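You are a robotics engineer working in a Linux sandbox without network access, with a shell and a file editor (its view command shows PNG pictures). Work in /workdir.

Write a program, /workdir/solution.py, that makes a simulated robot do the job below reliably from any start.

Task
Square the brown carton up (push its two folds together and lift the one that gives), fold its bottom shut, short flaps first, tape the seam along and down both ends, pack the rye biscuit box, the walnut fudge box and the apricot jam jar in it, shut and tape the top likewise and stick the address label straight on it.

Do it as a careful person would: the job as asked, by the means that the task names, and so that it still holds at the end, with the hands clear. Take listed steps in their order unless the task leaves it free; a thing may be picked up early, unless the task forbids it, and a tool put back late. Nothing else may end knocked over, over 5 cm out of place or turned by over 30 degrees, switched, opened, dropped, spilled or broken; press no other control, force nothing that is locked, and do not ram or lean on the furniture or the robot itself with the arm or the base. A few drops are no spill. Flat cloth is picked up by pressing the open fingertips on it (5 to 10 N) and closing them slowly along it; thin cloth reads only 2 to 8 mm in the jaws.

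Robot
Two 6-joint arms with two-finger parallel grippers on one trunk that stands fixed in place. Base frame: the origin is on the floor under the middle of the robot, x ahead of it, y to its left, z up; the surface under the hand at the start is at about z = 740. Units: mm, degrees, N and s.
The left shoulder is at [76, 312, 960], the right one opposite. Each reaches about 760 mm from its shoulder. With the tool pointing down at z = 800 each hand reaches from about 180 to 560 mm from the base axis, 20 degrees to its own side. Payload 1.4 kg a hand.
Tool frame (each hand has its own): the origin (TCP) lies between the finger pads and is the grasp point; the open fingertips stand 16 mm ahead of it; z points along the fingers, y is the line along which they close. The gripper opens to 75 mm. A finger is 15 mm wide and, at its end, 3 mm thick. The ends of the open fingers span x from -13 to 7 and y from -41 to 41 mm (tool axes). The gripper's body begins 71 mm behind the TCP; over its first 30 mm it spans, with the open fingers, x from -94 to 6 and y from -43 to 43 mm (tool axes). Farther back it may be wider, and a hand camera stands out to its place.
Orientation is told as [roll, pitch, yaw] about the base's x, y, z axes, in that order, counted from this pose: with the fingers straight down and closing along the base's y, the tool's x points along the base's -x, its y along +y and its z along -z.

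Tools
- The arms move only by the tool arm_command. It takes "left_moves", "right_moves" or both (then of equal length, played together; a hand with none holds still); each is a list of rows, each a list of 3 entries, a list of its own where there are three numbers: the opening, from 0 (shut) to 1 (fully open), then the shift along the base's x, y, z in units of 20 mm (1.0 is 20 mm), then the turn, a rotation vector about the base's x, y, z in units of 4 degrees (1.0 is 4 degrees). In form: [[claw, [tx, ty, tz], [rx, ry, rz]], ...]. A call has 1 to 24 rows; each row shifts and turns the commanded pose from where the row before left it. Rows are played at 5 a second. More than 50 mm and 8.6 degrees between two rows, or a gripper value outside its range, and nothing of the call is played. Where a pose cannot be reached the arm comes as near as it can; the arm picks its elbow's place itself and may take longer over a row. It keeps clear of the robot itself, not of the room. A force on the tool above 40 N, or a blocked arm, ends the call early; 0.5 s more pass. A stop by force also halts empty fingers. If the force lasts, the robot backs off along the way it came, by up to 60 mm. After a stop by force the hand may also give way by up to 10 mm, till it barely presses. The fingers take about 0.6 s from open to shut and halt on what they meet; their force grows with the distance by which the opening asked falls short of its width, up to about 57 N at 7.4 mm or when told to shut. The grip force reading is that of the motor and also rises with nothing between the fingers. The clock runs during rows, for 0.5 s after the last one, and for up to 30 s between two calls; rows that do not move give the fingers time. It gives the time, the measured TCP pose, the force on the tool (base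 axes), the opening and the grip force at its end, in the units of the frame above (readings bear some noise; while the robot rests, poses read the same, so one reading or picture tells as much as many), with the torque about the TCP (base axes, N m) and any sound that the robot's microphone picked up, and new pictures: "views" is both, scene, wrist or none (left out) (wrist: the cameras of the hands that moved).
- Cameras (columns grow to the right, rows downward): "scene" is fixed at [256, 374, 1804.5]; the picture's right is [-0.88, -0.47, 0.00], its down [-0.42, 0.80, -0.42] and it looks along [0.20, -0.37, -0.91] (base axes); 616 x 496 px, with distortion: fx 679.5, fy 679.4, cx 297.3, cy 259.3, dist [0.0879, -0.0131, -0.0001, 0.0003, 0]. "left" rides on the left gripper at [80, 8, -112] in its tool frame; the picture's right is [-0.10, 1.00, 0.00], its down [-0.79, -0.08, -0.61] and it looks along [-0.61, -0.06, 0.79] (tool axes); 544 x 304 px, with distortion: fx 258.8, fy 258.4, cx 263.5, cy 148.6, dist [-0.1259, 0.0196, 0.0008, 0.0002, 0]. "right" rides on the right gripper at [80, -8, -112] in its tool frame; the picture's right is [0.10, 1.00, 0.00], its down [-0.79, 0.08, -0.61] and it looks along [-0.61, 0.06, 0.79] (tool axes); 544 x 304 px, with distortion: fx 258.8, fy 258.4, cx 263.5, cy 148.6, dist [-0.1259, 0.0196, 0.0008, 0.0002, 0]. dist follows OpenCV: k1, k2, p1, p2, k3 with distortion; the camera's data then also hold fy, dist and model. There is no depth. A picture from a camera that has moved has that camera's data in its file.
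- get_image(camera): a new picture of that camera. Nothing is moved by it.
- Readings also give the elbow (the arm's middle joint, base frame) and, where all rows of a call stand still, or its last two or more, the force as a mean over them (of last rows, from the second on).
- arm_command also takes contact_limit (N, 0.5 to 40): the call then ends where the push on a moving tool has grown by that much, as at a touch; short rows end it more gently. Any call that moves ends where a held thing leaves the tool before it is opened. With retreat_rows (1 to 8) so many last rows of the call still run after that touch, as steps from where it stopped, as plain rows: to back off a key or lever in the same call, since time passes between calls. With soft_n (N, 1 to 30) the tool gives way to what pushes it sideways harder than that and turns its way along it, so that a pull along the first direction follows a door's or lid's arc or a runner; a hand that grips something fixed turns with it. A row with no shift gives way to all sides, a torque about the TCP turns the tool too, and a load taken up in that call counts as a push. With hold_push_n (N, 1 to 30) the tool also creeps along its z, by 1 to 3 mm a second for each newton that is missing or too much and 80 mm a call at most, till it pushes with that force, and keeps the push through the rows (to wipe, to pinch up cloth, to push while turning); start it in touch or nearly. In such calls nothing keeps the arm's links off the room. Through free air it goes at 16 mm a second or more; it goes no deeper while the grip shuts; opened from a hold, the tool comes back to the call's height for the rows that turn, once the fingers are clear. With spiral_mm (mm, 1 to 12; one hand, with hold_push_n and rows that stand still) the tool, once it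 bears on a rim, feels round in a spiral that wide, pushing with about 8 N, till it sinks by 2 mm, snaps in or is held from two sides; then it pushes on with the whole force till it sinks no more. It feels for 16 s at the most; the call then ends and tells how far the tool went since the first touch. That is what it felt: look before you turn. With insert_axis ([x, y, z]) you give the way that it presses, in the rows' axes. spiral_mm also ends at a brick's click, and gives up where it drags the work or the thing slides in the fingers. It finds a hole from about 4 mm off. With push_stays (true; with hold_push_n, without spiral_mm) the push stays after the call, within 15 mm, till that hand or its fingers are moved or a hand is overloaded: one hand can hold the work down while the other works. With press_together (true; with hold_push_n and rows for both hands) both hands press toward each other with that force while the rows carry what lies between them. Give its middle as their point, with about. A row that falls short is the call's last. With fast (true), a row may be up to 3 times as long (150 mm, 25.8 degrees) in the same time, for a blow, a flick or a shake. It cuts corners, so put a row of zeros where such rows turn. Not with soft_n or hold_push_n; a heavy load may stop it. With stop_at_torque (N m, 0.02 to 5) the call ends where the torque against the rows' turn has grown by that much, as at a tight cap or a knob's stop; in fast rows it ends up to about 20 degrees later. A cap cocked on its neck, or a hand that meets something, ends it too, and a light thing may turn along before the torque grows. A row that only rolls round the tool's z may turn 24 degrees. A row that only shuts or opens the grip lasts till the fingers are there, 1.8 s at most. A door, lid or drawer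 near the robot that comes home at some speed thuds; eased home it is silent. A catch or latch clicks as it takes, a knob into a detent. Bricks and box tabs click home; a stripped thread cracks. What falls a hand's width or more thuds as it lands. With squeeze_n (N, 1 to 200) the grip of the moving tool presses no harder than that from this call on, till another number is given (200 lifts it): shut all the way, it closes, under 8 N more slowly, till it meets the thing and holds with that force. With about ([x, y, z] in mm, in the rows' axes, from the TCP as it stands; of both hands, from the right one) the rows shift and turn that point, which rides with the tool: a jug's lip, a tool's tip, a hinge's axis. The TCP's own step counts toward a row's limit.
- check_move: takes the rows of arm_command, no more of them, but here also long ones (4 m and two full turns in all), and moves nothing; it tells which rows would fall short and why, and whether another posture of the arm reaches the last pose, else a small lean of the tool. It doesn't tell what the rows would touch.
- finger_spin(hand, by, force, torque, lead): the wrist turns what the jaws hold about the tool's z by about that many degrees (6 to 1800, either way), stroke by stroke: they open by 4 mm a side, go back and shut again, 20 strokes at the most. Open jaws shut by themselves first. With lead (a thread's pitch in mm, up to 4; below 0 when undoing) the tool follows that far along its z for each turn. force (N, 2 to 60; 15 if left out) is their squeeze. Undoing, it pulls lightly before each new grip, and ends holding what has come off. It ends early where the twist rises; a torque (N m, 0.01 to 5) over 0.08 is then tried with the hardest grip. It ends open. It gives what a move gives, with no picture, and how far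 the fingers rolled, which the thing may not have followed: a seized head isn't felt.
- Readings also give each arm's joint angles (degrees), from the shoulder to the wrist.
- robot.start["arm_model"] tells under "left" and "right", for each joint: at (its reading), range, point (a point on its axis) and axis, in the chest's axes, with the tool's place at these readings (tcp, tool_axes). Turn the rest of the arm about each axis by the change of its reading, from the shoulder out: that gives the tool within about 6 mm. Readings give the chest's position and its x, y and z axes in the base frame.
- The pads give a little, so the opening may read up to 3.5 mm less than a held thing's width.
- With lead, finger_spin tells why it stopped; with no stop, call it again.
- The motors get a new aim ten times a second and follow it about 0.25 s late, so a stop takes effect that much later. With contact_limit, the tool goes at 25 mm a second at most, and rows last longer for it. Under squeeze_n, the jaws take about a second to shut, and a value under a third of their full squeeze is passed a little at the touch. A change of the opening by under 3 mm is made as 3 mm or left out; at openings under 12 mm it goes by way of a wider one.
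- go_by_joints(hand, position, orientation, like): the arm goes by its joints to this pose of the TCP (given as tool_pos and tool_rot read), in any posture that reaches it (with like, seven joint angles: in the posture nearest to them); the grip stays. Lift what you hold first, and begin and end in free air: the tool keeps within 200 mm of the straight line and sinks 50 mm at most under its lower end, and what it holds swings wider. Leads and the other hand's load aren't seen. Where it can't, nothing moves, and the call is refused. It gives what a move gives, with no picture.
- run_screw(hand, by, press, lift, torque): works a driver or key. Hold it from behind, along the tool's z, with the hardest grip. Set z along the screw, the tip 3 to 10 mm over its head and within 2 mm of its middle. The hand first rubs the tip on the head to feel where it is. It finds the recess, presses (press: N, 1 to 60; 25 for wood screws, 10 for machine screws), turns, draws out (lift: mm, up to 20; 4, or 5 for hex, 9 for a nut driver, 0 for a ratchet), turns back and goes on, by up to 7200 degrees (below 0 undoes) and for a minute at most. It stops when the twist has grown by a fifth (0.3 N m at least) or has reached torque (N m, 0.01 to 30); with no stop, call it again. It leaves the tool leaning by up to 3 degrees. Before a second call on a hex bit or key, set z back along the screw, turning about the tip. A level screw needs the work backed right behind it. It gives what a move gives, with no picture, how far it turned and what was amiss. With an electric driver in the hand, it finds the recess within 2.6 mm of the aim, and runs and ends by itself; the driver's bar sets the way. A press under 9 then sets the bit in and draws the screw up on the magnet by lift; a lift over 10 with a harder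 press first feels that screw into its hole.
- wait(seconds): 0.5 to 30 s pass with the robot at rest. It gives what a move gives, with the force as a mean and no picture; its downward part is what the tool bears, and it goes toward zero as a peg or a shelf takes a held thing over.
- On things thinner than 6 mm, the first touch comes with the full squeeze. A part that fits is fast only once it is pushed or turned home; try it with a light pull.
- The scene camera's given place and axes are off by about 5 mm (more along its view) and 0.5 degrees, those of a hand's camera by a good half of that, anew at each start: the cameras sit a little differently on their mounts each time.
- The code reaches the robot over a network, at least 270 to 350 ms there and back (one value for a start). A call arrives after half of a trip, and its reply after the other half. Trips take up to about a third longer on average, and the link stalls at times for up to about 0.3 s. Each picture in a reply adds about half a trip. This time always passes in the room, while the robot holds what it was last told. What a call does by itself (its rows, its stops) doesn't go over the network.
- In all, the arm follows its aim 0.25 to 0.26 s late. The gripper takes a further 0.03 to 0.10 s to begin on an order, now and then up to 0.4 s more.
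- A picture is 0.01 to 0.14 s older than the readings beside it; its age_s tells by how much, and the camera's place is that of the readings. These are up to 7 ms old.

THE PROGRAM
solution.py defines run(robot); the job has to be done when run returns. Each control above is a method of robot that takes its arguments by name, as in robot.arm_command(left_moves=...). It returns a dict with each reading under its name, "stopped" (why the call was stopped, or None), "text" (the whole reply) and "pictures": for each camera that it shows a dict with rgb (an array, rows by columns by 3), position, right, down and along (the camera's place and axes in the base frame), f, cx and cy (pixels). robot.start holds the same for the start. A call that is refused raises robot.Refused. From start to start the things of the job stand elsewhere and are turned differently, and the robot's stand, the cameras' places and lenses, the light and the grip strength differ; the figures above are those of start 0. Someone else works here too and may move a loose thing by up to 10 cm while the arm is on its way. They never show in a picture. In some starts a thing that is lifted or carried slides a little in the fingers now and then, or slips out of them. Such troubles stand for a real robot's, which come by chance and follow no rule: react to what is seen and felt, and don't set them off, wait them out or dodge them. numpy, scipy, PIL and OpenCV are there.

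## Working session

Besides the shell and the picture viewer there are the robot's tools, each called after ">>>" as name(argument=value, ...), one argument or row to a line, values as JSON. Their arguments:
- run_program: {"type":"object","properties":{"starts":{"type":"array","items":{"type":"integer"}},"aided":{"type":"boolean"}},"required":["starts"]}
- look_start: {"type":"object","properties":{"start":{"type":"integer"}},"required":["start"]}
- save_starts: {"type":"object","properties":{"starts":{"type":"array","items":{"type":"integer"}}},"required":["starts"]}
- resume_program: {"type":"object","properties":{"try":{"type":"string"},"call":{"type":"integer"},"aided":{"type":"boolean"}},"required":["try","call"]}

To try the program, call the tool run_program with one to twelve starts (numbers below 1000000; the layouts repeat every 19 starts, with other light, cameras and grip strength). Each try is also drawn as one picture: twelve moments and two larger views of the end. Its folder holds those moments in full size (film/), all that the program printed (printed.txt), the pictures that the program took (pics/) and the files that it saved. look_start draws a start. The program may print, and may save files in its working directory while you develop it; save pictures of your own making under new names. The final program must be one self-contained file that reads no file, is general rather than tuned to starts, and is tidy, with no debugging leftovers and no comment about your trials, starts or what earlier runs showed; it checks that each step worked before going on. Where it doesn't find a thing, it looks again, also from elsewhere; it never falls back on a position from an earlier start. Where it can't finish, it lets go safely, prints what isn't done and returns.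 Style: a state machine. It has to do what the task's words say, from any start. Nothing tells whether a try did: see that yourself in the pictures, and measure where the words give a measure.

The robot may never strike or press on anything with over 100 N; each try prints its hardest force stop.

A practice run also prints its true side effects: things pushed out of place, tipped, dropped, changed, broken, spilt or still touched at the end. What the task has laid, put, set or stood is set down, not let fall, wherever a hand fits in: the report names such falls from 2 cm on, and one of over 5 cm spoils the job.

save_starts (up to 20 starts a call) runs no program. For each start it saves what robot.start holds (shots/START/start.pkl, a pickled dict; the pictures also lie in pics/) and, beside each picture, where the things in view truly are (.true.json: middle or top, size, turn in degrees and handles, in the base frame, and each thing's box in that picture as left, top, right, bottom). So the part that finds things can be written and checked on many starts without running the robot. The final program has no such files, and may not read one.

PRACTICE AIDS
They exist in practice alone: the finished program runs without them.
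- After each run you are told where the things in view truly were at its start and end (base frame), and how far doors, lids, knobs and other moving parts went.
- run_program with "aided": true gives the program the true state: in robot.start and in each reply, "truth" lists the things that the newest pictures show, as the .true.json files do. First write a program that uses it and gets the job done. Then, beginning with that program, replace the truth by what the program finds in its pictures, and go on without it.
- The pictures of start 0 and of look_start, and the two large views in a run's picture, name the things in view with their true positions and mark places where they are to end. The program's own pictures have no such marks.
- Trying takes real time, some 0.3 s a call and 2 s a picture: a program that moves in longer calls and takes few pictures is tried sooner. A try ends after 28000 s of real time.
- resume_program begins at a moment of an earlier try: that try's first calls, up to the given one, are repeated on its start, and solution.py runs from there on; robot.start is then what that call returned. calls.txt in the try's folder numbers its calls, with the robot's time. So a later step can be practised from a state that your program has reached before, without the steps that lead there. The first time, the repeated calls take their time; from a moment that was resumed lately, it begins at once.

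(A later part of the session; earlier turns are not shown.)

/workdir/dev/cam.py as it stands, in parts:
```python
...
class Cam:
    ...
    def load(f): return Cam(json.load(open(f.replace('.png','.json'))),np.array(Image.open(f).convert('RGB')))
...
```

View /workdir/v/a.png

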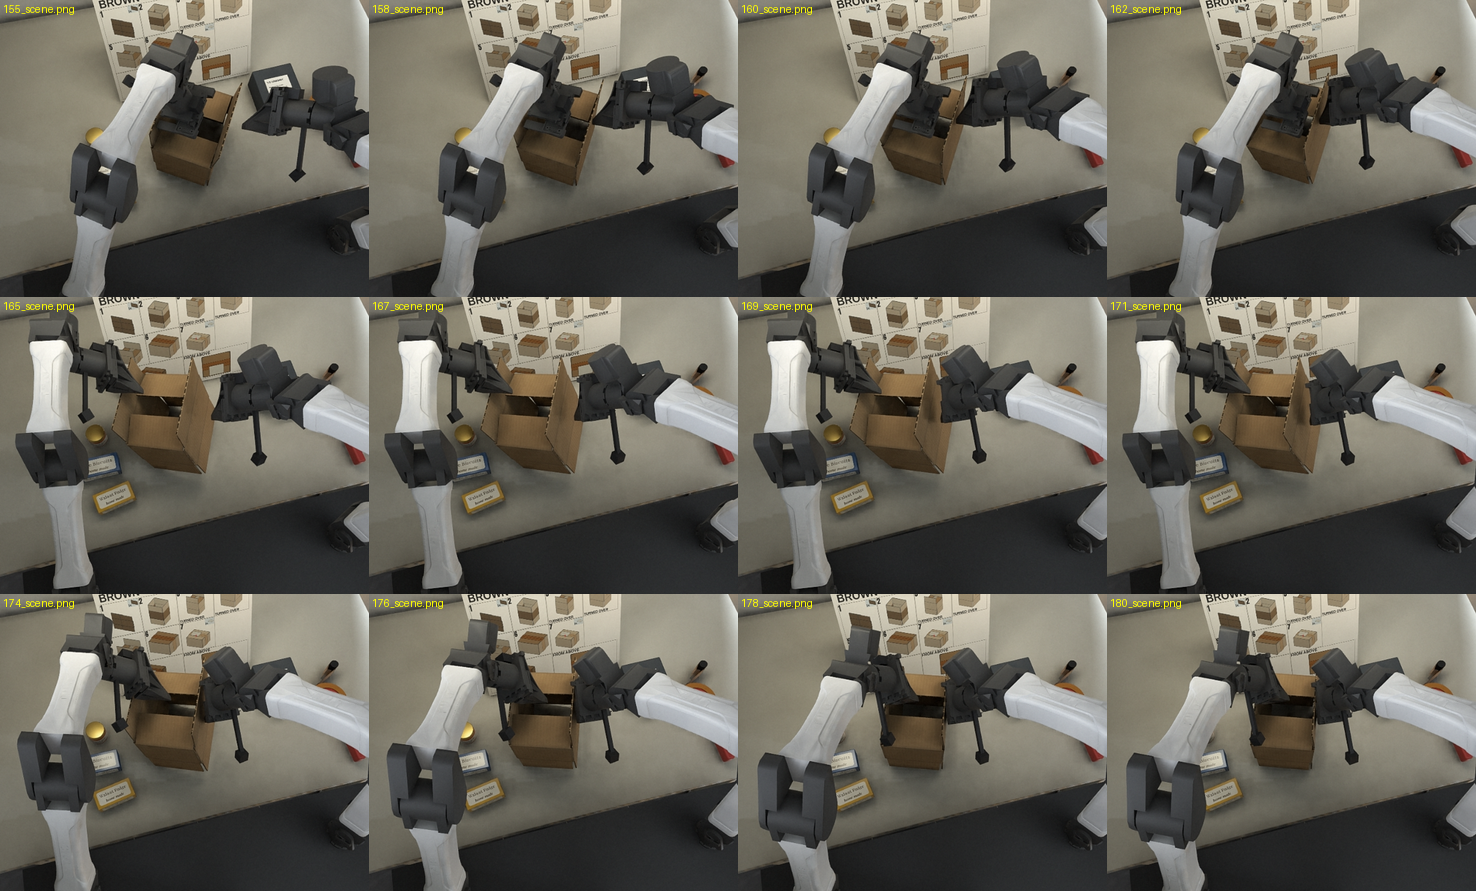

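```bash
cd /workdir; ls; ls dev; cat dev/kin.py dev/lib.py
```

```text
dev
pics
runs
shots
solution.py
start0
v
__pycache__
cam.py
fitk.py
flap.py
gs.py
gun.py
kin.py
lib.py
p.py
pinch.py
sheet.py
srch.py
t.py
tab.py
tab2.py
turn.py
import numpy as np
from scipy.spatial.transform import Rotation as Rot
R0=np.diag([-1.,1,-1])
SIDE={'left':1,'right':-1}
LIM=np.array([[-148,173],[-88,118],[2,175],[-88,88],[2,178],[-118,118]],float)
def rot(axis,deg):
    a=np.array(axis,float); return Rot.from_rotvec(a/np.linalg.norm(a)*np.radians(deg)).as_matrix()
X,Y,Z=np.eye(3)
def rpy(r,p,y): return Rot.from_euler('xyz',[r,p,y],degrees=True).as_matrix()@R0
def to_rpy(R): return Rot.from_matrix(R@R0.T).as_euler('xyz',degrees=True)
def frame(z,y=None,x=None):
    z=np.array(z,float); z/=np.linalg.norm(z)
    if y is not None:
        y=np.array(y,float); y=y-z*(y@z); y/=np.linalg.norm(y); x=np.cross(y,z)
    else:
        x=np.array(x,float); x=x-z*(x@z); x/=np.linalg.norm(x); y=np.cross(z,x)
    return np.c_[x,y,z]
FORE=np.hypot(245,60); FA=np.degrees(np.arctan2(60,245))
def ik(hand,p,R,pts=False):
    """six joint readings, or None"""
    s=SIDE[hand]; w=np.array(p,float)-166.3*R[:,2]-44*R[:,0]-[60,300*s,960]
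    a=np.degrees(np.arctan2(w[1],w[0])); Rl=rot(Z,-a)@R; z=Rl[:,2]
    yaw=np.degrees(np.arcsin(np.clip(z[1],-1,1))); pit=np.degrees(np.arctan2(-z[2],z[0]))
    Q=(rot(Y,pit)@rot(Z,yaw)).T@Rl
    roll=np.degrees(np.arctan2(Q[2,1],Q[1,1]))
    r=np.hypot(w[0],w[1])-20-74*np.cos(np.radians(pit)); h=w[2]+74*np.sin(np.radians(pit))
    d=np.hypot(r,h)
    if d>264+FORE or d<20: return None
    A=np.degrees(np.arccos((264**2+d*d-FORE**2)/(2*264*d))); B=np.degrees(np.arccos((264**2+FORE**2-d*d)/(2*264*FORE)))
    q2=90-np.degrees(np.arctan2(h,r))-A
    fp=q2+90-B+FA
    q3=90+fp-q2; q4=pit-fp
    q=np.array([-s*a,q2,q3,q4,90+s*yaw,-s*roll])
    if pts:
        u=rot(Z,a)@X; b=np.array([60,300*s,960.])
        e=b+u*(20+264*np.sin(np.radians(q2)))+Z*264*np.cos(np.radians(q2))
        return q,dict(sh=b+20*u,el=e,j4=b+u*(20+r)+Z*h,w=b+w)
    return q
def margin(hand,p,R):
    q=ik(hand,p,R)
    if q is None: return -99
    return float(np.min(np.minimum(q-LIM[:,0],LIM[:,1]-q)))
def fk(hand,q):
    """TCP, tool axes, Jacobian (mm per rad; rad per rad)"""
    s=SIDE[hand]; o=np.array([60,300*s,960.]); ax=[];pt=[]
    R=rot(Z,-s*q[0]); ax.append(-s*Z); pt.append(o)
    o=o+R@[20,0,0]; ax.append(R@Y); pt.append(o); R=R@rot(Y,q[1])
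    o=o+R@[0,0,264]; ax.append(R@Y); pt.append(o); R=R@rot(Y,q[2]-90)
    o=o+R@[245,0,60]; ax.append(R@Y); pt.append(o); R=R@rot(Y,q[3])
    o=o+R@[74,0,0]; ax.append(s*R@Z); pt.append(o); R=R@rot(Z,s*(q[4]-90))
    ax.append(-s*R@X); pt.append(o); R=R@rot(X,-s*q[5])
    R=R@np.array([[0,0,1.],[0,1,0],[-1,0,0]]); p=o+R@[44,0,166.3]
    return p,R,np.array([np.r_[np.cross(a,p-c),a] for a,c in zip(ax,pt)]).T
KP=np.array([300,280,300,15,14,11.])
def loaded(hand,p,R,F,at=None):
    """command that leaves the tool at p,R while it pushes with F (N) at the point at"""
    q=ik(hand,p,R); J=fk(hand,q)[2]; F=np.array(F,float)
    T=np.zeros(3) if at is None else np.cross(np.array(at)-p,F)
    tau=(J[:3].T@F+J[3:].T@T)/1000
    return fk(hand,q+np.degrees(tau/KP))[:2]
if __name__=='__main__':
    np.set_printoptions(precision=1,suppress=True)
    for h,p,r in (('right',[378.1,-429.1,893.8],(10,20.2,30)),('left',[325.0, 526.2, 957.2],(-20,-10,40))):
        a=fk(h,ik(h,p,rpy(*r))); print(a[0],to_rpy(a[1]))
import numpy as np, pickle, json, warnings; warnings.simplefilter("ignore")
from kin import *
np.set_printoptions(precision=1,suppress=True,linewidth=200)
HANDS=('left','right')
def rv(R): return np.degrees(Rot.from_matrix(R).as_rotvec())
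def rm(v): return Rot.from_rotvec(np.radians(v)).as_matrix()
def I(v): return '('+','.join(str(int(round(x))) for x in v)+')'
def V(*a): return np.array(a,float)
class Bot:
    def __init__(s,robot):
        s.r=robot; s.last=robot.start; s.n=0; s.verb=70; s.strict=True; s.T={}; s.grip={}; s.cmd={}; s.pics={}
        s.take(robot.start)
        for h in HANDS: s.sync(h); s.grip[h]=1. if s.last[h+'_finger_gap']>70 else 0.
    def take(s,r):
        if 'left_tool_pos' in r: s.last=r
        for t in r.get('truth') or []: s.T[t['name'].replace('brown carton ','')]=t
        s.fresh={t['name'].replace('brown carton ','') for t in r.get('truth') or []}
        s.pics.update(r.get('pictures') or {})
        return r
    def pos(s,h): return V(*s.last[h+'_tool_pos'])
    def ori(s,h): return rpy(*s.last[h+'_tool_rot'])
    def F(s,h): return V(*s.last[h+'_ft_force'])
    def gap(s,h): return s.last[h+'_finger_gap']
    def sync(s,h): s.cmd[h]=(s.pos(h),s.ori(h))
    def show(s,tag='',hands=HANDS):
        o=f'[{s.n}] {tag}'
        for h in ([hands] if isinstance(hands,str) else hands): o+=f' |{h[0]} {I(s.pos(h))} e{I(s.pos(h)-s.cmd[h][0])} F{I(s.F(h))} g{s.gap(h):.0f}'
        print(o)
    def rows(s,tr,**kw):
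        """tr: hand -> list of (p,R,grip)"""
        n=max(len(v) for v in tr.values()); r=None
        for i in range(0,n,24):
            a={}
            for h,v in tr.items():
                v=v+[v[-1]]*(n-len(v)); rows=[]; p,R=s.cmd[h]
                for q,Q,g in v[i:i+24]:
                    rows.append([float(g),((q-p)/20).tolist(),(rv(Q@R.T)/4).tolist()]); p,R=q,Q
                    m=margin(h,q,Q)
                    if m<0: print('  LIMIT',h,q,to_rpy(Q),ik(h,q,Q)); raise SystemExit
                a[h+'_moves']=rows; s.cmd[h]=(p,R); s.grip[h]=g
            r=s.take(s.r.arm_command(**a,**kw)); s.n+=1
            s.log(tr)
            odd=[l for l in r['text'].split('\n') if not l.startswith(('time_s','left_','right_','chest')) and 'joints allow' not in l and not l.startswith('stops so far')]
            if odd or r['stopped']: print(f'  [{s.n}] note',[l[:s.verb] for l in odd])
            if r['stopped']:
                for h in tr: s.sync(h)
                if s.strict and 'contact_limit' not in kw and 'stop_at_torque' not in kw:
                    s.show('STOP '+str(r['stopped'])[:150]); s.img(); raise SystemExit
                break
            for h in tr:
                if any(l.startswith(h+' hand out of reach') for l in odd): s.sync(h)
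        return r
    def log(s,tr):
        with open('log.jsonl','a') as f:
            for h in HANDS:
                f.write(json.dumps(dict(n=s.n,h=h,moved=h in tr,stopped=bool(s.last['stopped']),cp=s.cmd[h][0].tolist(),cr=to_rpy(s.cmd[h][1]).tolist(),p=s.last[h+'_tool_pos'],r=s.last[h+'_tool_rot'],q=s.last[h+'_joint angles'],F=s.last[h+'_ft_force'],T=s.last[h+'_wrist_torque']))+'\n')
    def go(s,left=None,right=None,v=30,w=7,hold=0,**kw):
        return s.path(left=[left] if left is not None else None,right=[right] if right is not None else None,v=v,w=w,hold=hold,**kw)
    def path(s,left=None,right=None,v=30,w=7,hold=0,**kw):
        """waypoints (p,R[,grip]); None keeps"""
        W={h:x for h,x in (('left',left),('right',right)) if x is not None}
        cur={h:(*s.cmd[h],s.grip[h]) for h in W}; tr={h:[] for h in W}
        for k in range(max(len(x) for x in W.values())):
            nx={}
            for h in W:
                t=tuple(W[h][min(k,len(W[h])-1)])+(None,None)
                nx[h]=tuple(cur[h][j] if t[j] is None else (np.array(t[j],float) if j<2 else t[j]) for j in range(3))
            n=max(1,*[int(np.ceil(max(np.linalg.norm(nx[h][0]-cur[h][0])/v,np.linalg.norm(rv(nx[h][1]@cur[h][1].T))/w)-1e-6)) for h in W])
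            for h in W:
                d=rv(nx[h][1]@cur[h][1].T)
                for i in range(1,n+1): tr[h].append((cur[h][0]+(nx[h][0]-cur[h][0])*i/n,rm(d*i/n)@cur[h][1],nx[h][2]))
            cur=nx
        for h in W: tr[h]+=[tr[h][-1]]*hold
        return s.rows(tr,**kw)
    def swing(s,left=None,right=None,v=35,w=8,**kw):
        W={h:x for h,x in (('left',left),('right',right)) if x is not None}
        q={h:(ik(h,*s.cmd[h]),ik(h,*W[h][:2])) for h in W}
        for h in W:
            if margin(h,*W[h][:2])<0: print('swing LIMIT',h,q[h][1]); raise SystemExit
        n=1
        while True:
            tr={h:[fk(h,a+(c-a)*i/n)[:2] for i in range(n+1)] for h,(a,c) in q.items()}
            k=max(max(np.linalg.norm(B[0]-A[0])/v,np.linalg.norm(rv(B[1]@A[1].T))/w) for h in W for A,B in zip(tr[h],tr[h][1:]))
            if k<=1: break
            n=max(n+1,int(n*k))
        return s.rows({h:[(*x,W[h][2] if len(W[h])>2 else s.grip[h]) for x in tr[h][1:]] for h in W},**kw)
    def mv(s,h,p=None,R=None,g=None,**kw): return s.go(**{h:(p,R,g)},**kw)
    def by(s,h,d,**kw): return s.mv(h,s.cmd[h][0]+d,**kw)
    def jaw(s,h,g,**kw): return s.mv(h,g=g,hold=2,**kw)
    def img(s,c='scene'):
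        r=s.take(s.r.get_image(camera=c)); s.n+=1; return r['pictures'][c]
    def wait(s,t): r=s.take(s.r.wait(seconds=t)); s.n+=1; return r
    def joints(s,h,p,R,**kw):
        r=s.take(s.r.go_by_joints(hand=h,position=[float(x) for x in p],orientation=to_rpy(R).tolist(),**kw)); s.n+=1; s.cmd[h]=(np.array(p,float),R); return r
    def angles(s,tag=''):
        o=[]
        for k in sorted(s.fresh):
            t=s.T[k]
            if 'now' in t: o.append(f"{''.join(w[0] for w in k.split())}={t['now']:.0f}")
        c=s.T.get('brown carton')
        print('   ',tag,' '.join(o), I([*c['centre'],c['yaw'],c['tilt']]) if 'brown carton' in s.fresh else '')
```

```bash
cd /workdir; cat dev/gun.py dev/flap.py dev/srch.py dev/pinch.py dev/p.py; cat solution.py
```

```text
from lib import *
D=rpy(0,0,0)
def G(t,al):
    a=np.radians(al); gx=-t*np.sin(a)-Z*np.cos(a); gz=np.cross(Z,t); return np.c_[gx,np.cross(gz,gx),gz]
def tool(t,P,al): g=G(t,al); return P+g@V(-175,33.5,-5),g@rot(Z,180)@D
def lookat(h,eye,target,roll=0):
    """tool pose that puts the hand camera at eye looking at target"""
    s=SIDE[h]; cp=V(80,8*s,-112); al=V(-.61,-.06*s,.79); al/=np.linalg.norm(al); rt=V(-.1*s,1,0); rt-=al*(rt@al); rt/=np.linalg.norm(rt); C=np.c_[rt,np.cross(al,rt),al]
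    d=V(*target)-eye; d/=np.linalg.norm(d); best=None
    for r in range(0,360,10):
        x=np.cross(d,Z+.01); x=rot(d,r)@x/np.linalg.norm(x); R=np.c_[x,np.cross(d,x),d]@C.T; p=eye-R@cp
        m=min(margin(h,p,R),15)+ (p[2]-eye[2])*.05
        if best is None or m>best[0]: best=(m,p,R)
    return best[1:]
def pics(run='last',n=6,cols=2,scale=1.0):
    import glob
    from sheet import sheet
    run=sorted(glob.glob('/workdir/runs/*'))[-1] if run=='last' else glob.glob(f'/workdir/runs/{run}*')[0]
    sheet(sorted(glob.glob(run+'/pics/*.png'))[-n:],'/workdir/v/a.png',cols,scale)
from gun import *
def U(v): v=np.array(v,float); return v/np.linalg.norm(v)
def lean(v):
    """tool pointing down, leaned so that it points along v"""
    v=U(v); a=np.cross(-Z,v); n=np.linalg.norm(a)
    return D if n<1e-9 else rot(a,np.degrees(np.arctan2(n,-v[2])))@D
def tip(t,R,g=None): return (t-16*R[:,2],R,g)
def arc(H,n,a,r,off=4):
    a=np.radians(a); return H+r*(Z*np.cos(a)-n*np.sin(a))+off*(n*np.cos(a)+Z*np.sin(a))
def fork(n,ln,cam):
    """fingers lean outward (n) by ln, closing axis along the hinge; cam=+1: camera outward"""
    a=np.radians(ln); z=-Z*np.cos(a)-n*np.sin(a); return frame(z,x=cam*(n*np.cos(a)-Z*np.sin(a)))
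from flap import *
def vik(hand,p,R):
    """vectorised ik: p (...,3), R (...,3,3) -> q (...,6), margin"""
    s=SIDE[hand]; z=R[...,2]; w=p-166.3*z-44*R[...,0]-[60,300*s,960]
    a=np.arctan2(w[...,1],w[...,0]); u=np.stack([np.cos(a),np.sin(a),0*a],-1); v=np.stack([-np.sin(a),np.cos(a),0*a],-1)
    yaw=np.arcsin(np.clip((z*v).sum(-1),-1,1)); pit=np.arctan2(-z[...,2]+0*a,(z*u).sum(-1))
    e=u*np.cos(pit)[...,None]-Z*np.sin(pit)[...,None]; up=u*np.sin(pit)[...,None]+Z*np.cos(pit)[...,None]
    side=v*np.cos(yaw)[...,None]-e*np.sin(yaw)[...,None]
    roll=np.arctan2((R[...,1]*up).sum(-1),(R[...,1]*side).sum(-1))
    r=np.hypot(w[...,0],w[...,1])-20-74*np.cos(pit); h=w[...,2]+74*np.sin(pit); d=np.maximum(np.hypot(r,h),20)
    A=np.degrees(np.arccos(np.clip((264**2+d*d-FORE**2)/(528*d),-1,1))); B=np.degrees(np.arccos(np.clip((264**2+FORE**2-d*d)/(528*FORE),-1,1)))
    q2=90-np.degrees(np.arctan2(h,r))-A; fp=q2+90-B+FA
    q=np.stack([-s*np.degrees(a),q2,90+fp-q2,np.degrees(pit)-fp,90+s*np.degrees(yaw),-s*np.degrees(roll)],-1)
    m=np.minimum(np.minimum(q-LIM[:,0],LIM[:,1]-q).min(-1),(264+FORE-d)*.6)
    return q,m
def oris(maxtilt=80,step=10,rolls=range(0,360,15)):
    out=[]
    for t in range(0,maxtilt+1,step):
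        n=max(1,int(round(360*np.sin(np.radians(t))/step)))
        for k in range(n):
            a=2*np.pi*k/n; L=lean(-Z*np.cos(np.radians(t))+np.sin(np.radians(t))*V(np.cos(a),np.sin(a),0))
            out+=[L@rot(Z,r) for r in rolls]
    return np.array(out)
O=oris()
def best(h,tips,want,extra=None,mm=8,back=16):
    """one orientation for all tip points, z nearest to want"""
    m=np.min([vik(h,t-back*O[:,:,2],O)[1] for t in tips],0)
    c=np.degrees(np.arccos(np.clip(O[:,:,2]@U(want),-1,1)))+10*np.maximum(mm-m,0)-.2*np.minimum(m,30)
    if extra is not None: c=c+extra(O)
    i=np.argmin(c); return O[i]
if __name__=='__main__':
    R=rpy(20,-30,40); print(ik('right',V(400,-100,900),R),vik('right',V(400,-100,900),R))
    H={'left':V(310,57,918),'right':V(453,-88,918)}; N={'left':V(-.52,.85,0),'right':V(.52,-.85,0)}
    for h in HANDS:
        for A in ([0,30],[30,60],[60,90],[90,125]):
            T=[arc(H[h],N[h],a,58) for a in A]+([arc(H[h],N[h],0,58,30)] if A[0]==0 else []); R=best(h,T,-Z-N[h]*.5); print(h,A,R[:,2]*100,to_rpy(R),ik(h,T[0]-16*R[:,2],R))
def box(b,end='bottom'):
    """centre of the rim, long axis toward the left wall, skew (from truth)"""
    T=b.T; c=T['brown carton']; y=np.radians(c['yaw']); lw=[T[k]['now'] for k in ('left wall','right wall') if k in b.fresh]+[180-T[k]['now'] for k in ('back wall',) if k in b.fresh]
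    th=lw[0] if lw else 90; a=-V(np.cos(y),np.sin(y),0); s=1 if end=='bottom' else -1
    d=rot(Z,-s*(180-th))@a
    C=V(*c['centre'])+76*d; C[2]+=53
    return C,a,th
def plough(H,n,a,pitch=12,ln=-12,off=-10):
    """pose that presses the flap (hinge H, outward n) to angle a with the sloped side of the fingers"""
    t=np.cross(Z,n); t=t*np.sign(t[0]+1e-9)
    R=rot(np.cross(t,Z),pitch)@fork(n,np.interp(a,[50,90],[ln,ln/3]),1)
    back=np.interp(a,[30,65],[28,0]); r=np.interp(a,[55,90,120],[75,62,60])
    e=arc(H,n,a,r,0)+Z*np.interp(a,[60,100],[off,0])-n*0
    return e-R@V(-13-back*.75+np.interp(a,[60,90],[0,8]),0,16-back*.66),R,0
def plough(H,n,a,pitch=12,ln=-12,back=24,off=-9,t=None):
    """pose that presses the flap (hinge H, outward n) to angle a with the sloped side of the fingers"""
    t=np.cross(Z,n); t=t*np.sign(t[0]+1e-9)
    R=rot(np.cross(t,Z),pitch)@fork(n,np.interp(a,[57,100],[ln,0]),1)
    if a<=57: return arc(H,n,a,75,0)+Z*off-R@V(-13-back*.75,0,16-back*.66),R,0
    return arc(H,n,a,75-back,0)+Z*off-R@V(-13,0,16),R,0
def plough(H,n,a,pitch=15,ln=-26,back=18,off=-8,t=None):
    """pose that presses the flap (hinge H, outward n) to angle a with the sloped side of the fingers"""
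    t=np.cross(Z,n); t=t*np.sign(t[0]+1e-9); a1=47-ln
    R=rot(np.cross(t,Z),np.interp(a,[60,110],[pitch,8]))@fork(n,np.interp(a,[a1,110],[ln,-4]),1)
    if a<=a1: return arc(H,n,a,75,0)+Z*off-R@V(-13-back*.75,0,16-back*.66),R,0
    return arc(H,n,a,75-back,0)+Z*off-R@V(-13,0,16),R,0
from gun import *
def hold(H,az,a,sg,r=52):
    d=rot(Z,az)@X; u=-d*np.cos(np.radians(a))+Z*np.sin(np.radians(a))
    return H+u*r,frame(-u,x=sg*np.cross(Z,d))
if __name__=='__main__':
  for sg in (1,-1):
    for H,az,a,r in ((V(298,-139,893),0,45,100),(V(298,-139,893),0,45,52),(V(298,-139,893),0,60,52),(V(360,-100,893),0,35,100),(V(360,-100,893),0,35,52),(V(330,-100,1000),0,70,52),(V(330,-100,1000),60,70,52),(V(380,-80,977),60,70,52),(V(440,25,921),60,75,52),(V(440,25,921),60,90,52)):
        print(sg,H,az,a,r,ik('right',*hold(H,az,a,sg,r)))
import sys; from gun import pics
pics('last',int(sys.argv[1]),int(sys.argv[2]),float(sys.argv[3]))
import sys; sys.path.insert(0,'/workdir/dev')
from srch import *
def run(robot):
    b=Bot(robot); b.verb=200
    b.img(); b.angles(); C,a,th=box(b); d=rot(Z,-90)@a; print(C,a,th)
    N={'left':d,'right':-d}; H={h:C+77*N[h] for h in HANDS}
    def P(h,A,off=3,r=56):
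        n=N[h]; t=-a; R=lean(-Z-n*np.tan(np.radians(np.interp(A,[0,30,90],[55 if h=='left' else 62,50,30])))+(.6 if h=='left' else .2)*t)
        return tip(arc(H[h],n,A,r,off),R,0)
    RB=rot(d,6)@fork(d,20,1); B=lambda z:tip(C+d*30+Z*z,RB,1)
    if RB[:,2]@a>0: RB=rot(d,-6)@fork(d,20,1)
    print(ik('left',*B(0)[:2]),ik('left',*B(60)[:2]))
    up=tip(C+d*30+Z*95+a*40,rot(d,25 if (rot(d,25)@-Z)@a<0 else -25)@fork(d,20,1),1)
    b.swing(left=up,right=P('right',0,35)); b.mv('left',*B(35),v=15); b.img('left'); b.mv('left',*B(-8),v=8); b.show(); b.img(); b.angles()
    b.go(right=P('right',0),v=8)
    for a0,a1 in ((0,15),(15,30),(30,50)):
        b.path(right=[P('right',a) for a in np.arange(a0,a1+1,5)],v=10); b.show(a1); b.img(); b.angles()
    b.path(left=[B(35),up]); b.swing(left=P('left',0,45)); b.img(); b.angles()
    for a0,a1 in ((50,70),(70,90),(90,100)):
        b.path(right=[P('right',a) for a in np.arange(a0,a1+1,5)],v=10); b.show(a1); b.img(); b.angles()
    b.go(left=P('left',0),v=8)
    for a0,a1 in ((0,30),(30,60),(60,90),(90,100)):
        b.path(left=[P('left',a) for a in np.arange(a0,a1+1,5)],v=10); b.show(a1); b.img(); b.angles()
    b.path(**{h:[P(h,a) for a in (80,60,40,20)] for h in HANDS}); b.img(); b.angles()
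```

View /workdir/start0/pics/000_scene.png

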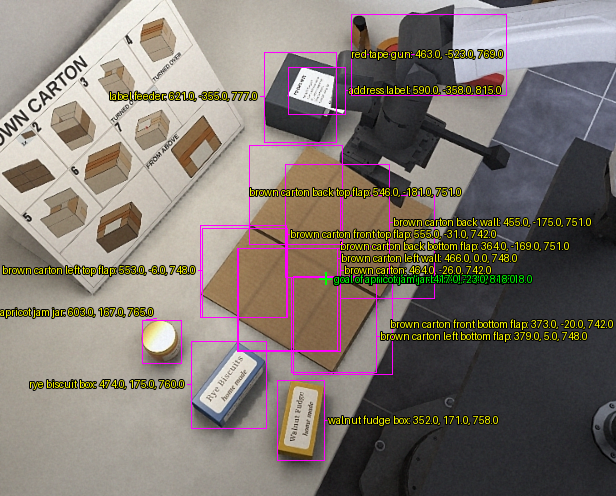

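```bash
cd /workdir; ls runs | tail -50 | tr '\n' ' '; ls runs/047_start7 runs/047_start7/pics | head -50; cat runs/047_start7/printed.txt; cat shots/7/pics/000_scene.true.json | head -120
```

```text
002_start7 003_start7 004_start7 005_start7 006_start7 007_start7 008_start7 009_start7 010_start7 011_start7 012_start7 013_start7 014_start7 015_start7 016_start7 017_start7 018_start7 019_start7 020_start7 021_start7 022_start7 023_start7 024_start7 025_start7 026_start7 027_start7 028_start7 029_start7 030_start7 031_start7 032_start7 033_start7 034_start7 035_start7 036_start7 037_start7 038_start7 039_start7 040_start7 041_start7 042_start7 043_start7 044_start7 045_start7 046_start7 047_start7 runs/047_start7:
calls.txt
film
film.png
log.jsonl
pics
printed.txt
solution.py

runs/047_start7/pics:
149_scene.json
149_scene.png
150_scene.json
150_scene.png
153_left.json
153_left.png
155_scene.json
155_scene.png
158_scene.json
158_scene.png
160_scene.json
160_scene.png
162_scene.json
162_scene.png
165_scene.json
165_scene.png
167_scene.json
167_scene.png
169_scene.json
169_scene.png
171_scene.json
171_scene.png
174_scene.json
174_scene.png
176_scene.json
176_scene.png
178_scene.json
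178_scene.png
180_scene.json
180_scene.png
     bbf=2 bw=90 fbf=-7 ftf=-3 lbf=68 lw=90 rbf=72 rw=90 (371,-97,869,-32,90)
[411.8 -32.9 922. ] [-0.8  0.5 -0. ] 89.5
[ 37.6  41.8  56.5  73.7  70.7 -84.1] [ 37.6  48.8  29.9  93.3  70.7 -84.1]
[5]  |l (429,0,930) e(0,2,2) F(2,-1,4) g75 |r (341,-141,985) e(-3,-2,-1) F(0,-1,1) g0
     bbf=0 btf=6 bw=92 fbf=-7 lbf=102 ltf=1 lw=88 rbf=95 rtf=-1 rw=88 (370,-97,869,-32,90)
[8] 15 |l (431,2,930) e(2,3,1) F(2,0,4) g75 |r (364,-101,983) e(-5,-2,-3) F(-3,-4,-1) g0
     bbf=0 btf=6 bw=93 fbf=-2 lbf=104 ltf=1 lw=87 rbf=97 rtf=-1 rw=87 (372,-90,876,-32,93)
[10] 30 |l (432,3,930) e(3,5,1) F(2,0,3) g75 |r (372,-90,979) e(-4,-4,-3) F(-4,-3,-1) g0
     bbf=0 btf=6 bw=93 fbf=-2 lbf=105 ltf=1 lw=87 rbf=99 rtf=-1 rw=87 (377,-84,883,-32,96)
[12] 50 |l (434,4,930) e(4,5,1) F(2,0,3) g75 |r (380,-77,968) e(-5,-5,-4) F(-4,-3,-1) g0
     bbf=0 btf=9 bw=93 fbf=-3 ftf=-3 lbf=107 lw=87 rbf=101 rtf=-1 rw=87 (383,-74,889,-32,99)
     bbf=0 btf=7 bw=93 fbf=-4 ftf=-3 lbf=68 ltf=1 lw=87 rbf=77 rw=87 (410,-44,908,-25,109)
[17] 70 |l (486,84,985) e(7,0,-2) F(4,0,2) g0 |r (390,-62,958) e(-1,-1,1) F(-2,-2,-1) g0
     bbf=0 bw=93 fbf=-4 ftf=-3 lbf=68 ltf=1 lw=87 rbf=77 rtf=-1 rw=87 (410,-44,909,-25,109)
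[19] 90 |l (486,84,985) e(7,0,-2) F(3,0,1) g0 |r (394,-56,941) e(-1,-1,2) F(-2,0,0) g0
     bbf=0 bw=93 fbf=-4 ftf=-3 lbf=68 ltf=1 lw=87 rbf=77 rtf=-1 rw=87 (410,-44,909,-25,109)
[21] 100 |l (486,84,985) e(7,0,-2) F(3,0,1) g0 |r (392,-57,930) e(-2,-1,1) F(0,0,2) g0
     bbf=0 bw=93 fbf=-4 ftf=-3 lbf=68 ltf=1 lw=87 rbf=77 rtf=-1 rw=87 (410,-44,909,-25,109)
[24] 30 |l (445,24,985) e(4,0,3) F(6,0,5) g0 |r (391,-61,927) e(-3,-5,-2) F(0,-1,1) g0
     bbf=3 bw=92 fbf=-4 ftf=-3 lbf=68 ltf=1 lw=88 rbf=72 rtf=-1 rw=88 (406,-61,897,-24,103)
[26] 60 |l (437,3,977) e(10,-1,13) F(6,5,16) g0 |r (389,-66,925) e(-5,-10,-4) F(1,-2,-1) g0
     bbf=8 bw=90 fbf=2 ftf=-3 lbf=68 ltf=1 lw=90 rbf=72 rtf=-1 rw=90 (414,-71,883,-19,96)
[28] 90 |l (440,-6,961) e(19,-1,24) F(3,11,25) g0 |r (385,-70,922) e(-9,-14,-7) F(-3,-7,0) g0
     bbf=8 btf=18 bw=90 fbf=7 ftf=-3 lbf=68 ltf=1 lw=90 rbf=72 rw=90 (413,-74,869,-19,91)
  [30] note ['stopped in row 3 (left hand): the force on the tool passed its limit at 42 N (the readings are from after the stop); the commanded pose is now the measured one']
[30] STOP stopped in row 3 (left hand): the force on the tool passed its limit at 42 N (the readings are from after the stop); the commanded pose is now the mea |l (443,-8,972) e(0,0,0) F(-2,5,15) g0 |r (384,-75,921) e(-10,-19,-8) F(-2,-2,1) g0
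{"time_s": 0.0, "things": [{"name": "brown carton", "centre": [359.0, 25.0, 742.0], "size": [200.0, 106.0, 4.0], "yaw": -90.0, "tilt": 0, "foot_top_z": [740.0, 743.0]}, {"name": "rye biscuit box", "centre": [400.0, 240.0, 760.0], "size": [115.0, 55.0, 40.0], "yaw": -90.0, "tilt": 0, "foot_top_z": [740.0, 780.0], "box": [128, 260, 204, 307]}, {"name": "brown carton inside", "top": [312.0, 25.0, 818.0], "size": [188.0, 138.0], "yaw": -90.0}, {"name": "walnut fudge box", "centre": [305.0, 212.0, 758.0], "size": [105.0, 52.0, 36.0], "yaw": -80.0, "tilt": 0, "foot_top_z": [740.0, 776.0], "box": [155, 306, 229, 363]}, {"name": "apricot jam jar", "centre": [495.0, 230.0, 765.0], "size": [54.0, 54.0, 50.0], "yaw": -90.0, "tilt": 0, "foot_top_z": [740.0, 790.0]}, {"name": "address label", "centre": [485.0, -320.0, 815.0], "size": [70.0, 105.0, 0.0], "yaw": -90.0, "tilt": 0, "foot_top_z": [814.0, 816.0], "box": [458, 181, 469, 187]}, {"name": "brown carton back wall", "centre": [359.0, -125.0, 751.0], "moves": "turns", "axis": [-1.0, 0.0, 0.0], "pivot": [360.0, -225.0, 749.0], "now": 178.0, "shut_open": [90.0, 0.0], "box": [313, 226, 432, 302]}, {"name": "brown carton back bottom flap", "centre": [268.0, -125.0, 751.0], "handles": [[238.0, -157.0, 751.0]], "moves": "turns", "axis": [0.0, -1.0, 0.0], "pivot": [306.0, -125.0, 751.0], "now": 0.0, "shut_open": [90.0, 0.0], "box": [332, 277, 455, 344]}, {"name": "brown carton back top flap", "centre": [451.0, -125.0, 751.0], "handles": [[481.0, -125.0, 751.0]], "moves": "turns", "axis": [0.0, 1.0, 0.0], "pivot": [413.0, -125.0, 751.0], "now": 0.0, "shut_open": [90.0, 0.0], "box": [305, 197, 387, 244]}, {"name": "brown carton front bottom flap", "centre": [268.0, 25.0, 742.0], "handles": [[238.0, 57.0, 742.0]], "moves": "turns", "axis":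 [0.0, 1.0, 0.0], "pivot": [306.0, 25.0, 742.0], "now": 0.0, "shut_open": [90.0, 0.0], "box": [255, 302, 368, 366]}, {"name": "brown carton left wall", "centre": [359.0, 50.0, 748.0], "moves": "turns", "axis": [-1.0, 0.0, 0.0], "pivot": [359.0, -25.0, 749.0], "now": 2.0, "shut_open": [90.0, 0.0], "box": [232, 246, 328, 321]}, {"name": "brown carton left bottom flap", "centre": [272.0, 50.0, 748.0], "handles": [[242.0, 26.0, 749.0]], "moves": "turns", "axis": [0.0, -1.0, 0.03], "pivot": [310.0, 50.0, 748.0], "now": 0.0, "shut_open": [90.0, 0.0], "box": [245, 299, 339, 364]}, {"name": "brown carton left top flap", "centre": [447.0, 50.0, 748.0], "handles": [[477.0, 50.0, 748.0]], "moves": "turns", "axis": [0.0, 1.0, -0.03], "pivot": [409.0, 50.0, 748.0], "now": 0.0, "shut_open": [90.0, 0.0], "box": [224, 208, 313, 267]}, {"name": "brown carton front top flap", "centre": [451.0, 25.0, 742.0], "handles": [[481.0, 25.0, 742.0]], "moves": "turns", "axis": [0.0, -1.0, 0.0], "pivot": [413.0, 25.0, 742.0], "now": 0.0, "shut_open": [90.0, 0.0], "box": [224, 208, 315, 246]}, {"name": "label feeder", "centre": [515.0, -320.0, 777.0], "size": [120.0, 118.0, 75.0], "yaw": -90.0, "tilt": 0, "foot_top_z": [740.0, 815.0], "box": [436, 174, 459, 188]}, {"name": "red tape gun", "centre": [386.0, -455.0, 769.0], "size": [307.0, 125.0, 58.0], "yaw": 0.0, "tilt": 0, "foot_top_z": [740.0, 798.0], "handles": [[292.0, -472.0, 769.0]], "box": [536, 110, 599, 278]}]}
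```

```bash
cd /workdir; cat dev/cam.py dev/sheet.py; cat > dev/lay.py <<'E'
import json,glob,numpy as np
def truth(n):
    T={}
    for f in sorted(glob.glob(f'/workdir/shots/{n}/pics/*.true.json')):
        for t in json.load(open(f))['things']: T.setdefault(t['name'].replace('brown carton ',''),t)
    return T
if __name__=='__main__':
  for n in range(19):
    T=truth(n); o=f'{n:2d}'
    for k in ('brown carton','rye biscuit box','walnut fudge box','apricot jam jar','label feeder','red tape gun'):
        t=T.get(k); o+=' | '+(f"{t['centre'][0]:.0f},{t['centre'][1]:.0f},{t['yaw']:.0f}" if t else '-')
    o+=' | '+str([ (k[:7],[round(x) for x in t['centre'][:2]],t['yaw']) for k,t in T.items() if 'leaf' in k or 'board' in k or 'guide' in k])
    print(o)
E
python3 dev/lay.py
```

```text
import numpy as np, cv2, json
from PIL import Image
class Cam:
    def __init__(s,d,rgb=None):
        s.p=np.array(d['position'],float); s.R=np.c_[d['right'],d['down'],d['along']].astype(float)
        s.K=np.array([[d['f'],0,d['cx']],[0,d.get('fy',d['f']),d['cy']],[0,0,1.]]); s.D=np.array(d.get('dist',[0]*5),float)
        s.rgb=d['rgb'] if rgb is None else rgb
    @staticmethod
    def load(f): return Cam(json.load(open(f.replace('.png','.json'))),np.array(Image.open(f).convert('RGB')))
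    def proj(s,P):
        P=np.asarray(P,float); c=(P-s.p)@s.R; zz=np.maximum(c[...,2],1e-3); x=c[...,0]/zz; y=c[...,1]/zz; r=np.minimum(x*x+y*y,3); k1,k2,p1,p2,k3=s.D
        return np.stack([(x*k+2*p1*x*y+p2*(r+2*x*x))*s.K[0,0]+s.K[0,2],(y*k+2*p2*x*y+p1*(r+2*y*y))*s.K[1,1]+s.K[1,2]],-1)
    def ray(s,uv):
        uv=np.asarray(uv,float); n=cv2.undistortPointsIter(uv.reshape(-1,1,2),s.K,s.D,None,None,(3,30,1e-7)).reshape(-1,2)
        d=np.c_[n,np.ones(len(n))]@s.R.T; return (d/np.linalg.norm(d,axis=1,keepdims=True)).reshape(uv.shape[:-1]+(3,))
    def at(s,uv,z):
        d=s.ray(uv); return s.p+d*((z-s.p[2])/d[...,2])[...,None]
    def plan(s,z,x0,x1,y0,y1,k=1.):
        xs=np.arange(x1,x0,-1/k); ys=np.arange(y1,y0,-1/k)
        P=np.stack([*np.meshgrid(xs,ys,indexing='ij'),np.full((len(xs),len(ys)),z)],-1); uv=s.proj(P).astype(np.float32)
        return cv2.remap(s.rgb,uv[...,0],uv[...,1],cv2.INTER_CUBIC)
def grid(im,x0,x1,y0,y1,k,step=20):
    im=im.copy(); o=im.copy()
    for x in range(int(np.ceil(x0/step)*step),int(x1),step):
        r=int((x1-x)*k); cv2.line(o,(0,r),(im.shape[1],r),(0,255,255),1); cv2.putText(im,str(x),(2,r-2),0,.35,(255,255,0)); cv2.putText(o,str(x),(2,r-2),0,.35,(255,255,0))
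    for y in range(int(np.ceil(y0/step)*step),int(y1),step):
        c=int((y1-y)*k); cv2.line(o,(c,0),(c,im.shape[0]),(0,255,255),1); cv2.putText(im,str(y),(c+2,10),0,.35,(255,255,0)); cv2.putText(o,str(y),(c+2,10),0,.35,(255,255,0))
    return cv2.addWeighted(im,.75,o,.25,0)
import sys,glob,os
from PIL import Image,ImageDraw
def sheet(files,out,cols=3,scale=1.0,crop=None):
    ims=[Image.open(f).convert('RGB') for f in files]
    if crop: ims=[i.crop(crop) for i in ims]
    ims=[i.resize((int(i.width*scale),int(i.height*scale)),Image.LANCZOS) for i in ims]
    w=max(i.width for i in ims)
    rows=[ims[i:i+cols] for i in range(0,len(ims),cols)]
    W=Image.new('RGB',(w*min(cols,len(ims)),sum(max(i.height for i in r) for r in rows))); y=0;k=0
    for r in rows:
        for j,i in enumerate(r):
            W.paste(i,(j*w,y)); ImageDraw.Draw(W).text((j*w+3,y+3),os.path.basename(files[k]),fill=(255,255,0)); k+=1
        y+=max(i.height for i in r)
    W.save(out)
if __name__=='__main__':
    # sheet.py run pattern cols scale [crop]
    run=sys.argv[1]
    run=sorted(glob.glob('/workdir/runs/*'))[-1] if run=='last' else glob.glob(f'/workdir/runs/{run}*')[0]
    fs=[]
    for p in sys.argv[2].split(','): fs+=sorted(glob.glob(f'{run}/pics/{p}.png') if '/' not in p else glob.glob(f'{run}/{p}.png'))
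    sheet(fs,'/workdir/v/a.png',int(sys.argv[3]),float(sys.argv[4]),tuple(map(int,sys.argv[5].split(','))) if len(sys.argv)>5 else None)
    print(run,len(fs))
 0 | 464,-26,-94 | 474,175,-97 | 352,171,-72 | 603,167,-63 | 621,-355,-83 | 463,-523,8 | []
 1 | - | 361,370,61 | 221,379,-113 | 464,309,-80 | 419,-216,-92 | 320,-387,-2 | [('parcel ', [653, 90], -90.0)]
 2 | 382,147,-86 | 450,390,-90 | 356,426,100 | 545,380,-90 | 565,-170,-90 | 436,-305,0 | []
 3 | 370,34,-107 | 405,309,-98 | 267,320,-115 | 531,243,-63 | 495,-244,-79 | 379,-414,8 | []
 4 | 410,197,-85 | 388,397,87 | 269,373,120 | 472,416,-69 | 471,-148,-90 | - | [('parcel ', [691, 33], -95.0)]
 5 | 350,81,-110 | 416,293,-73 | 315,315,-76 | 513,317,-59 | 469,-258,-82 | - | [('parcel ', [660, 48], -91.0)]
 6 | 398,174,-99 | 452,360,74 | 319,391,123 | 542,354,-88 | 547,-137,-96 | 428,-324,13 | []
 7 | 359,25,-90 | 400,240,-90 | 305,212,-80 | 495,230,-90 | 515,-320,-90 | 386,-455,0 | []
 8 | 323,127,-85 | 366,346,100 | 228,386,-2 | 466,367,-105 | 459,-219,-90 | - | [('parcel ', [639, 38], -90.0)]
 9 | 470,184,-83 | 464,438,-89 | 321,403,153 | 556,411,-73 | 556,-129,-99 | 462,-321,9 | []
10 | 456,53,-81 | 533,267,78 | 399,279,48 | 632,267,-95 | 616,-241,-77 | 459,-447,2 | []
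11 | - | 400,340,-90 | 268,397,-117 | 495,330,-90 | 515,-220,-90 | 386,-355,0 | [('parcel ', [705, 30], -90.0)]
12 | 476,146,-64 | 523,358,-103 | 379,365,-123 | 616,320,-95 | 577,-191,-116 | - | []
13 | - | 400,317,-94 | 278,333,22 | 496,276,-70 | 521,-252,-92 | 375,-438,-9 | [('parcel ', [684, 47], -90.0)]
14 | 344,83,-83 | 333,250,-179 | 223,294,-80 | 456,313,-113 | 431,-244,-87 | - | [('parcel ', [669, -6], -94.0)]
15 | - | 504,308,-102 | 378,300,173 | 596,356,-113 | - | - | []
16 | 361,63,-112 | 380,315,-87 | 277,370,43 | 477,349,-60 | 478,-192,-97 | - | []
17 | - | 431,424,-55 | 281,378,2 | 532,348,-98 | 512,-160,-89 | 418,-348,-13 | []
18 | 353,165,-87 | 407,386,-98 | 280,408,-69 | 518,412,-79 | 478,-141,-92 | - | [('parcel ', [673, 76], -95.0)]
```

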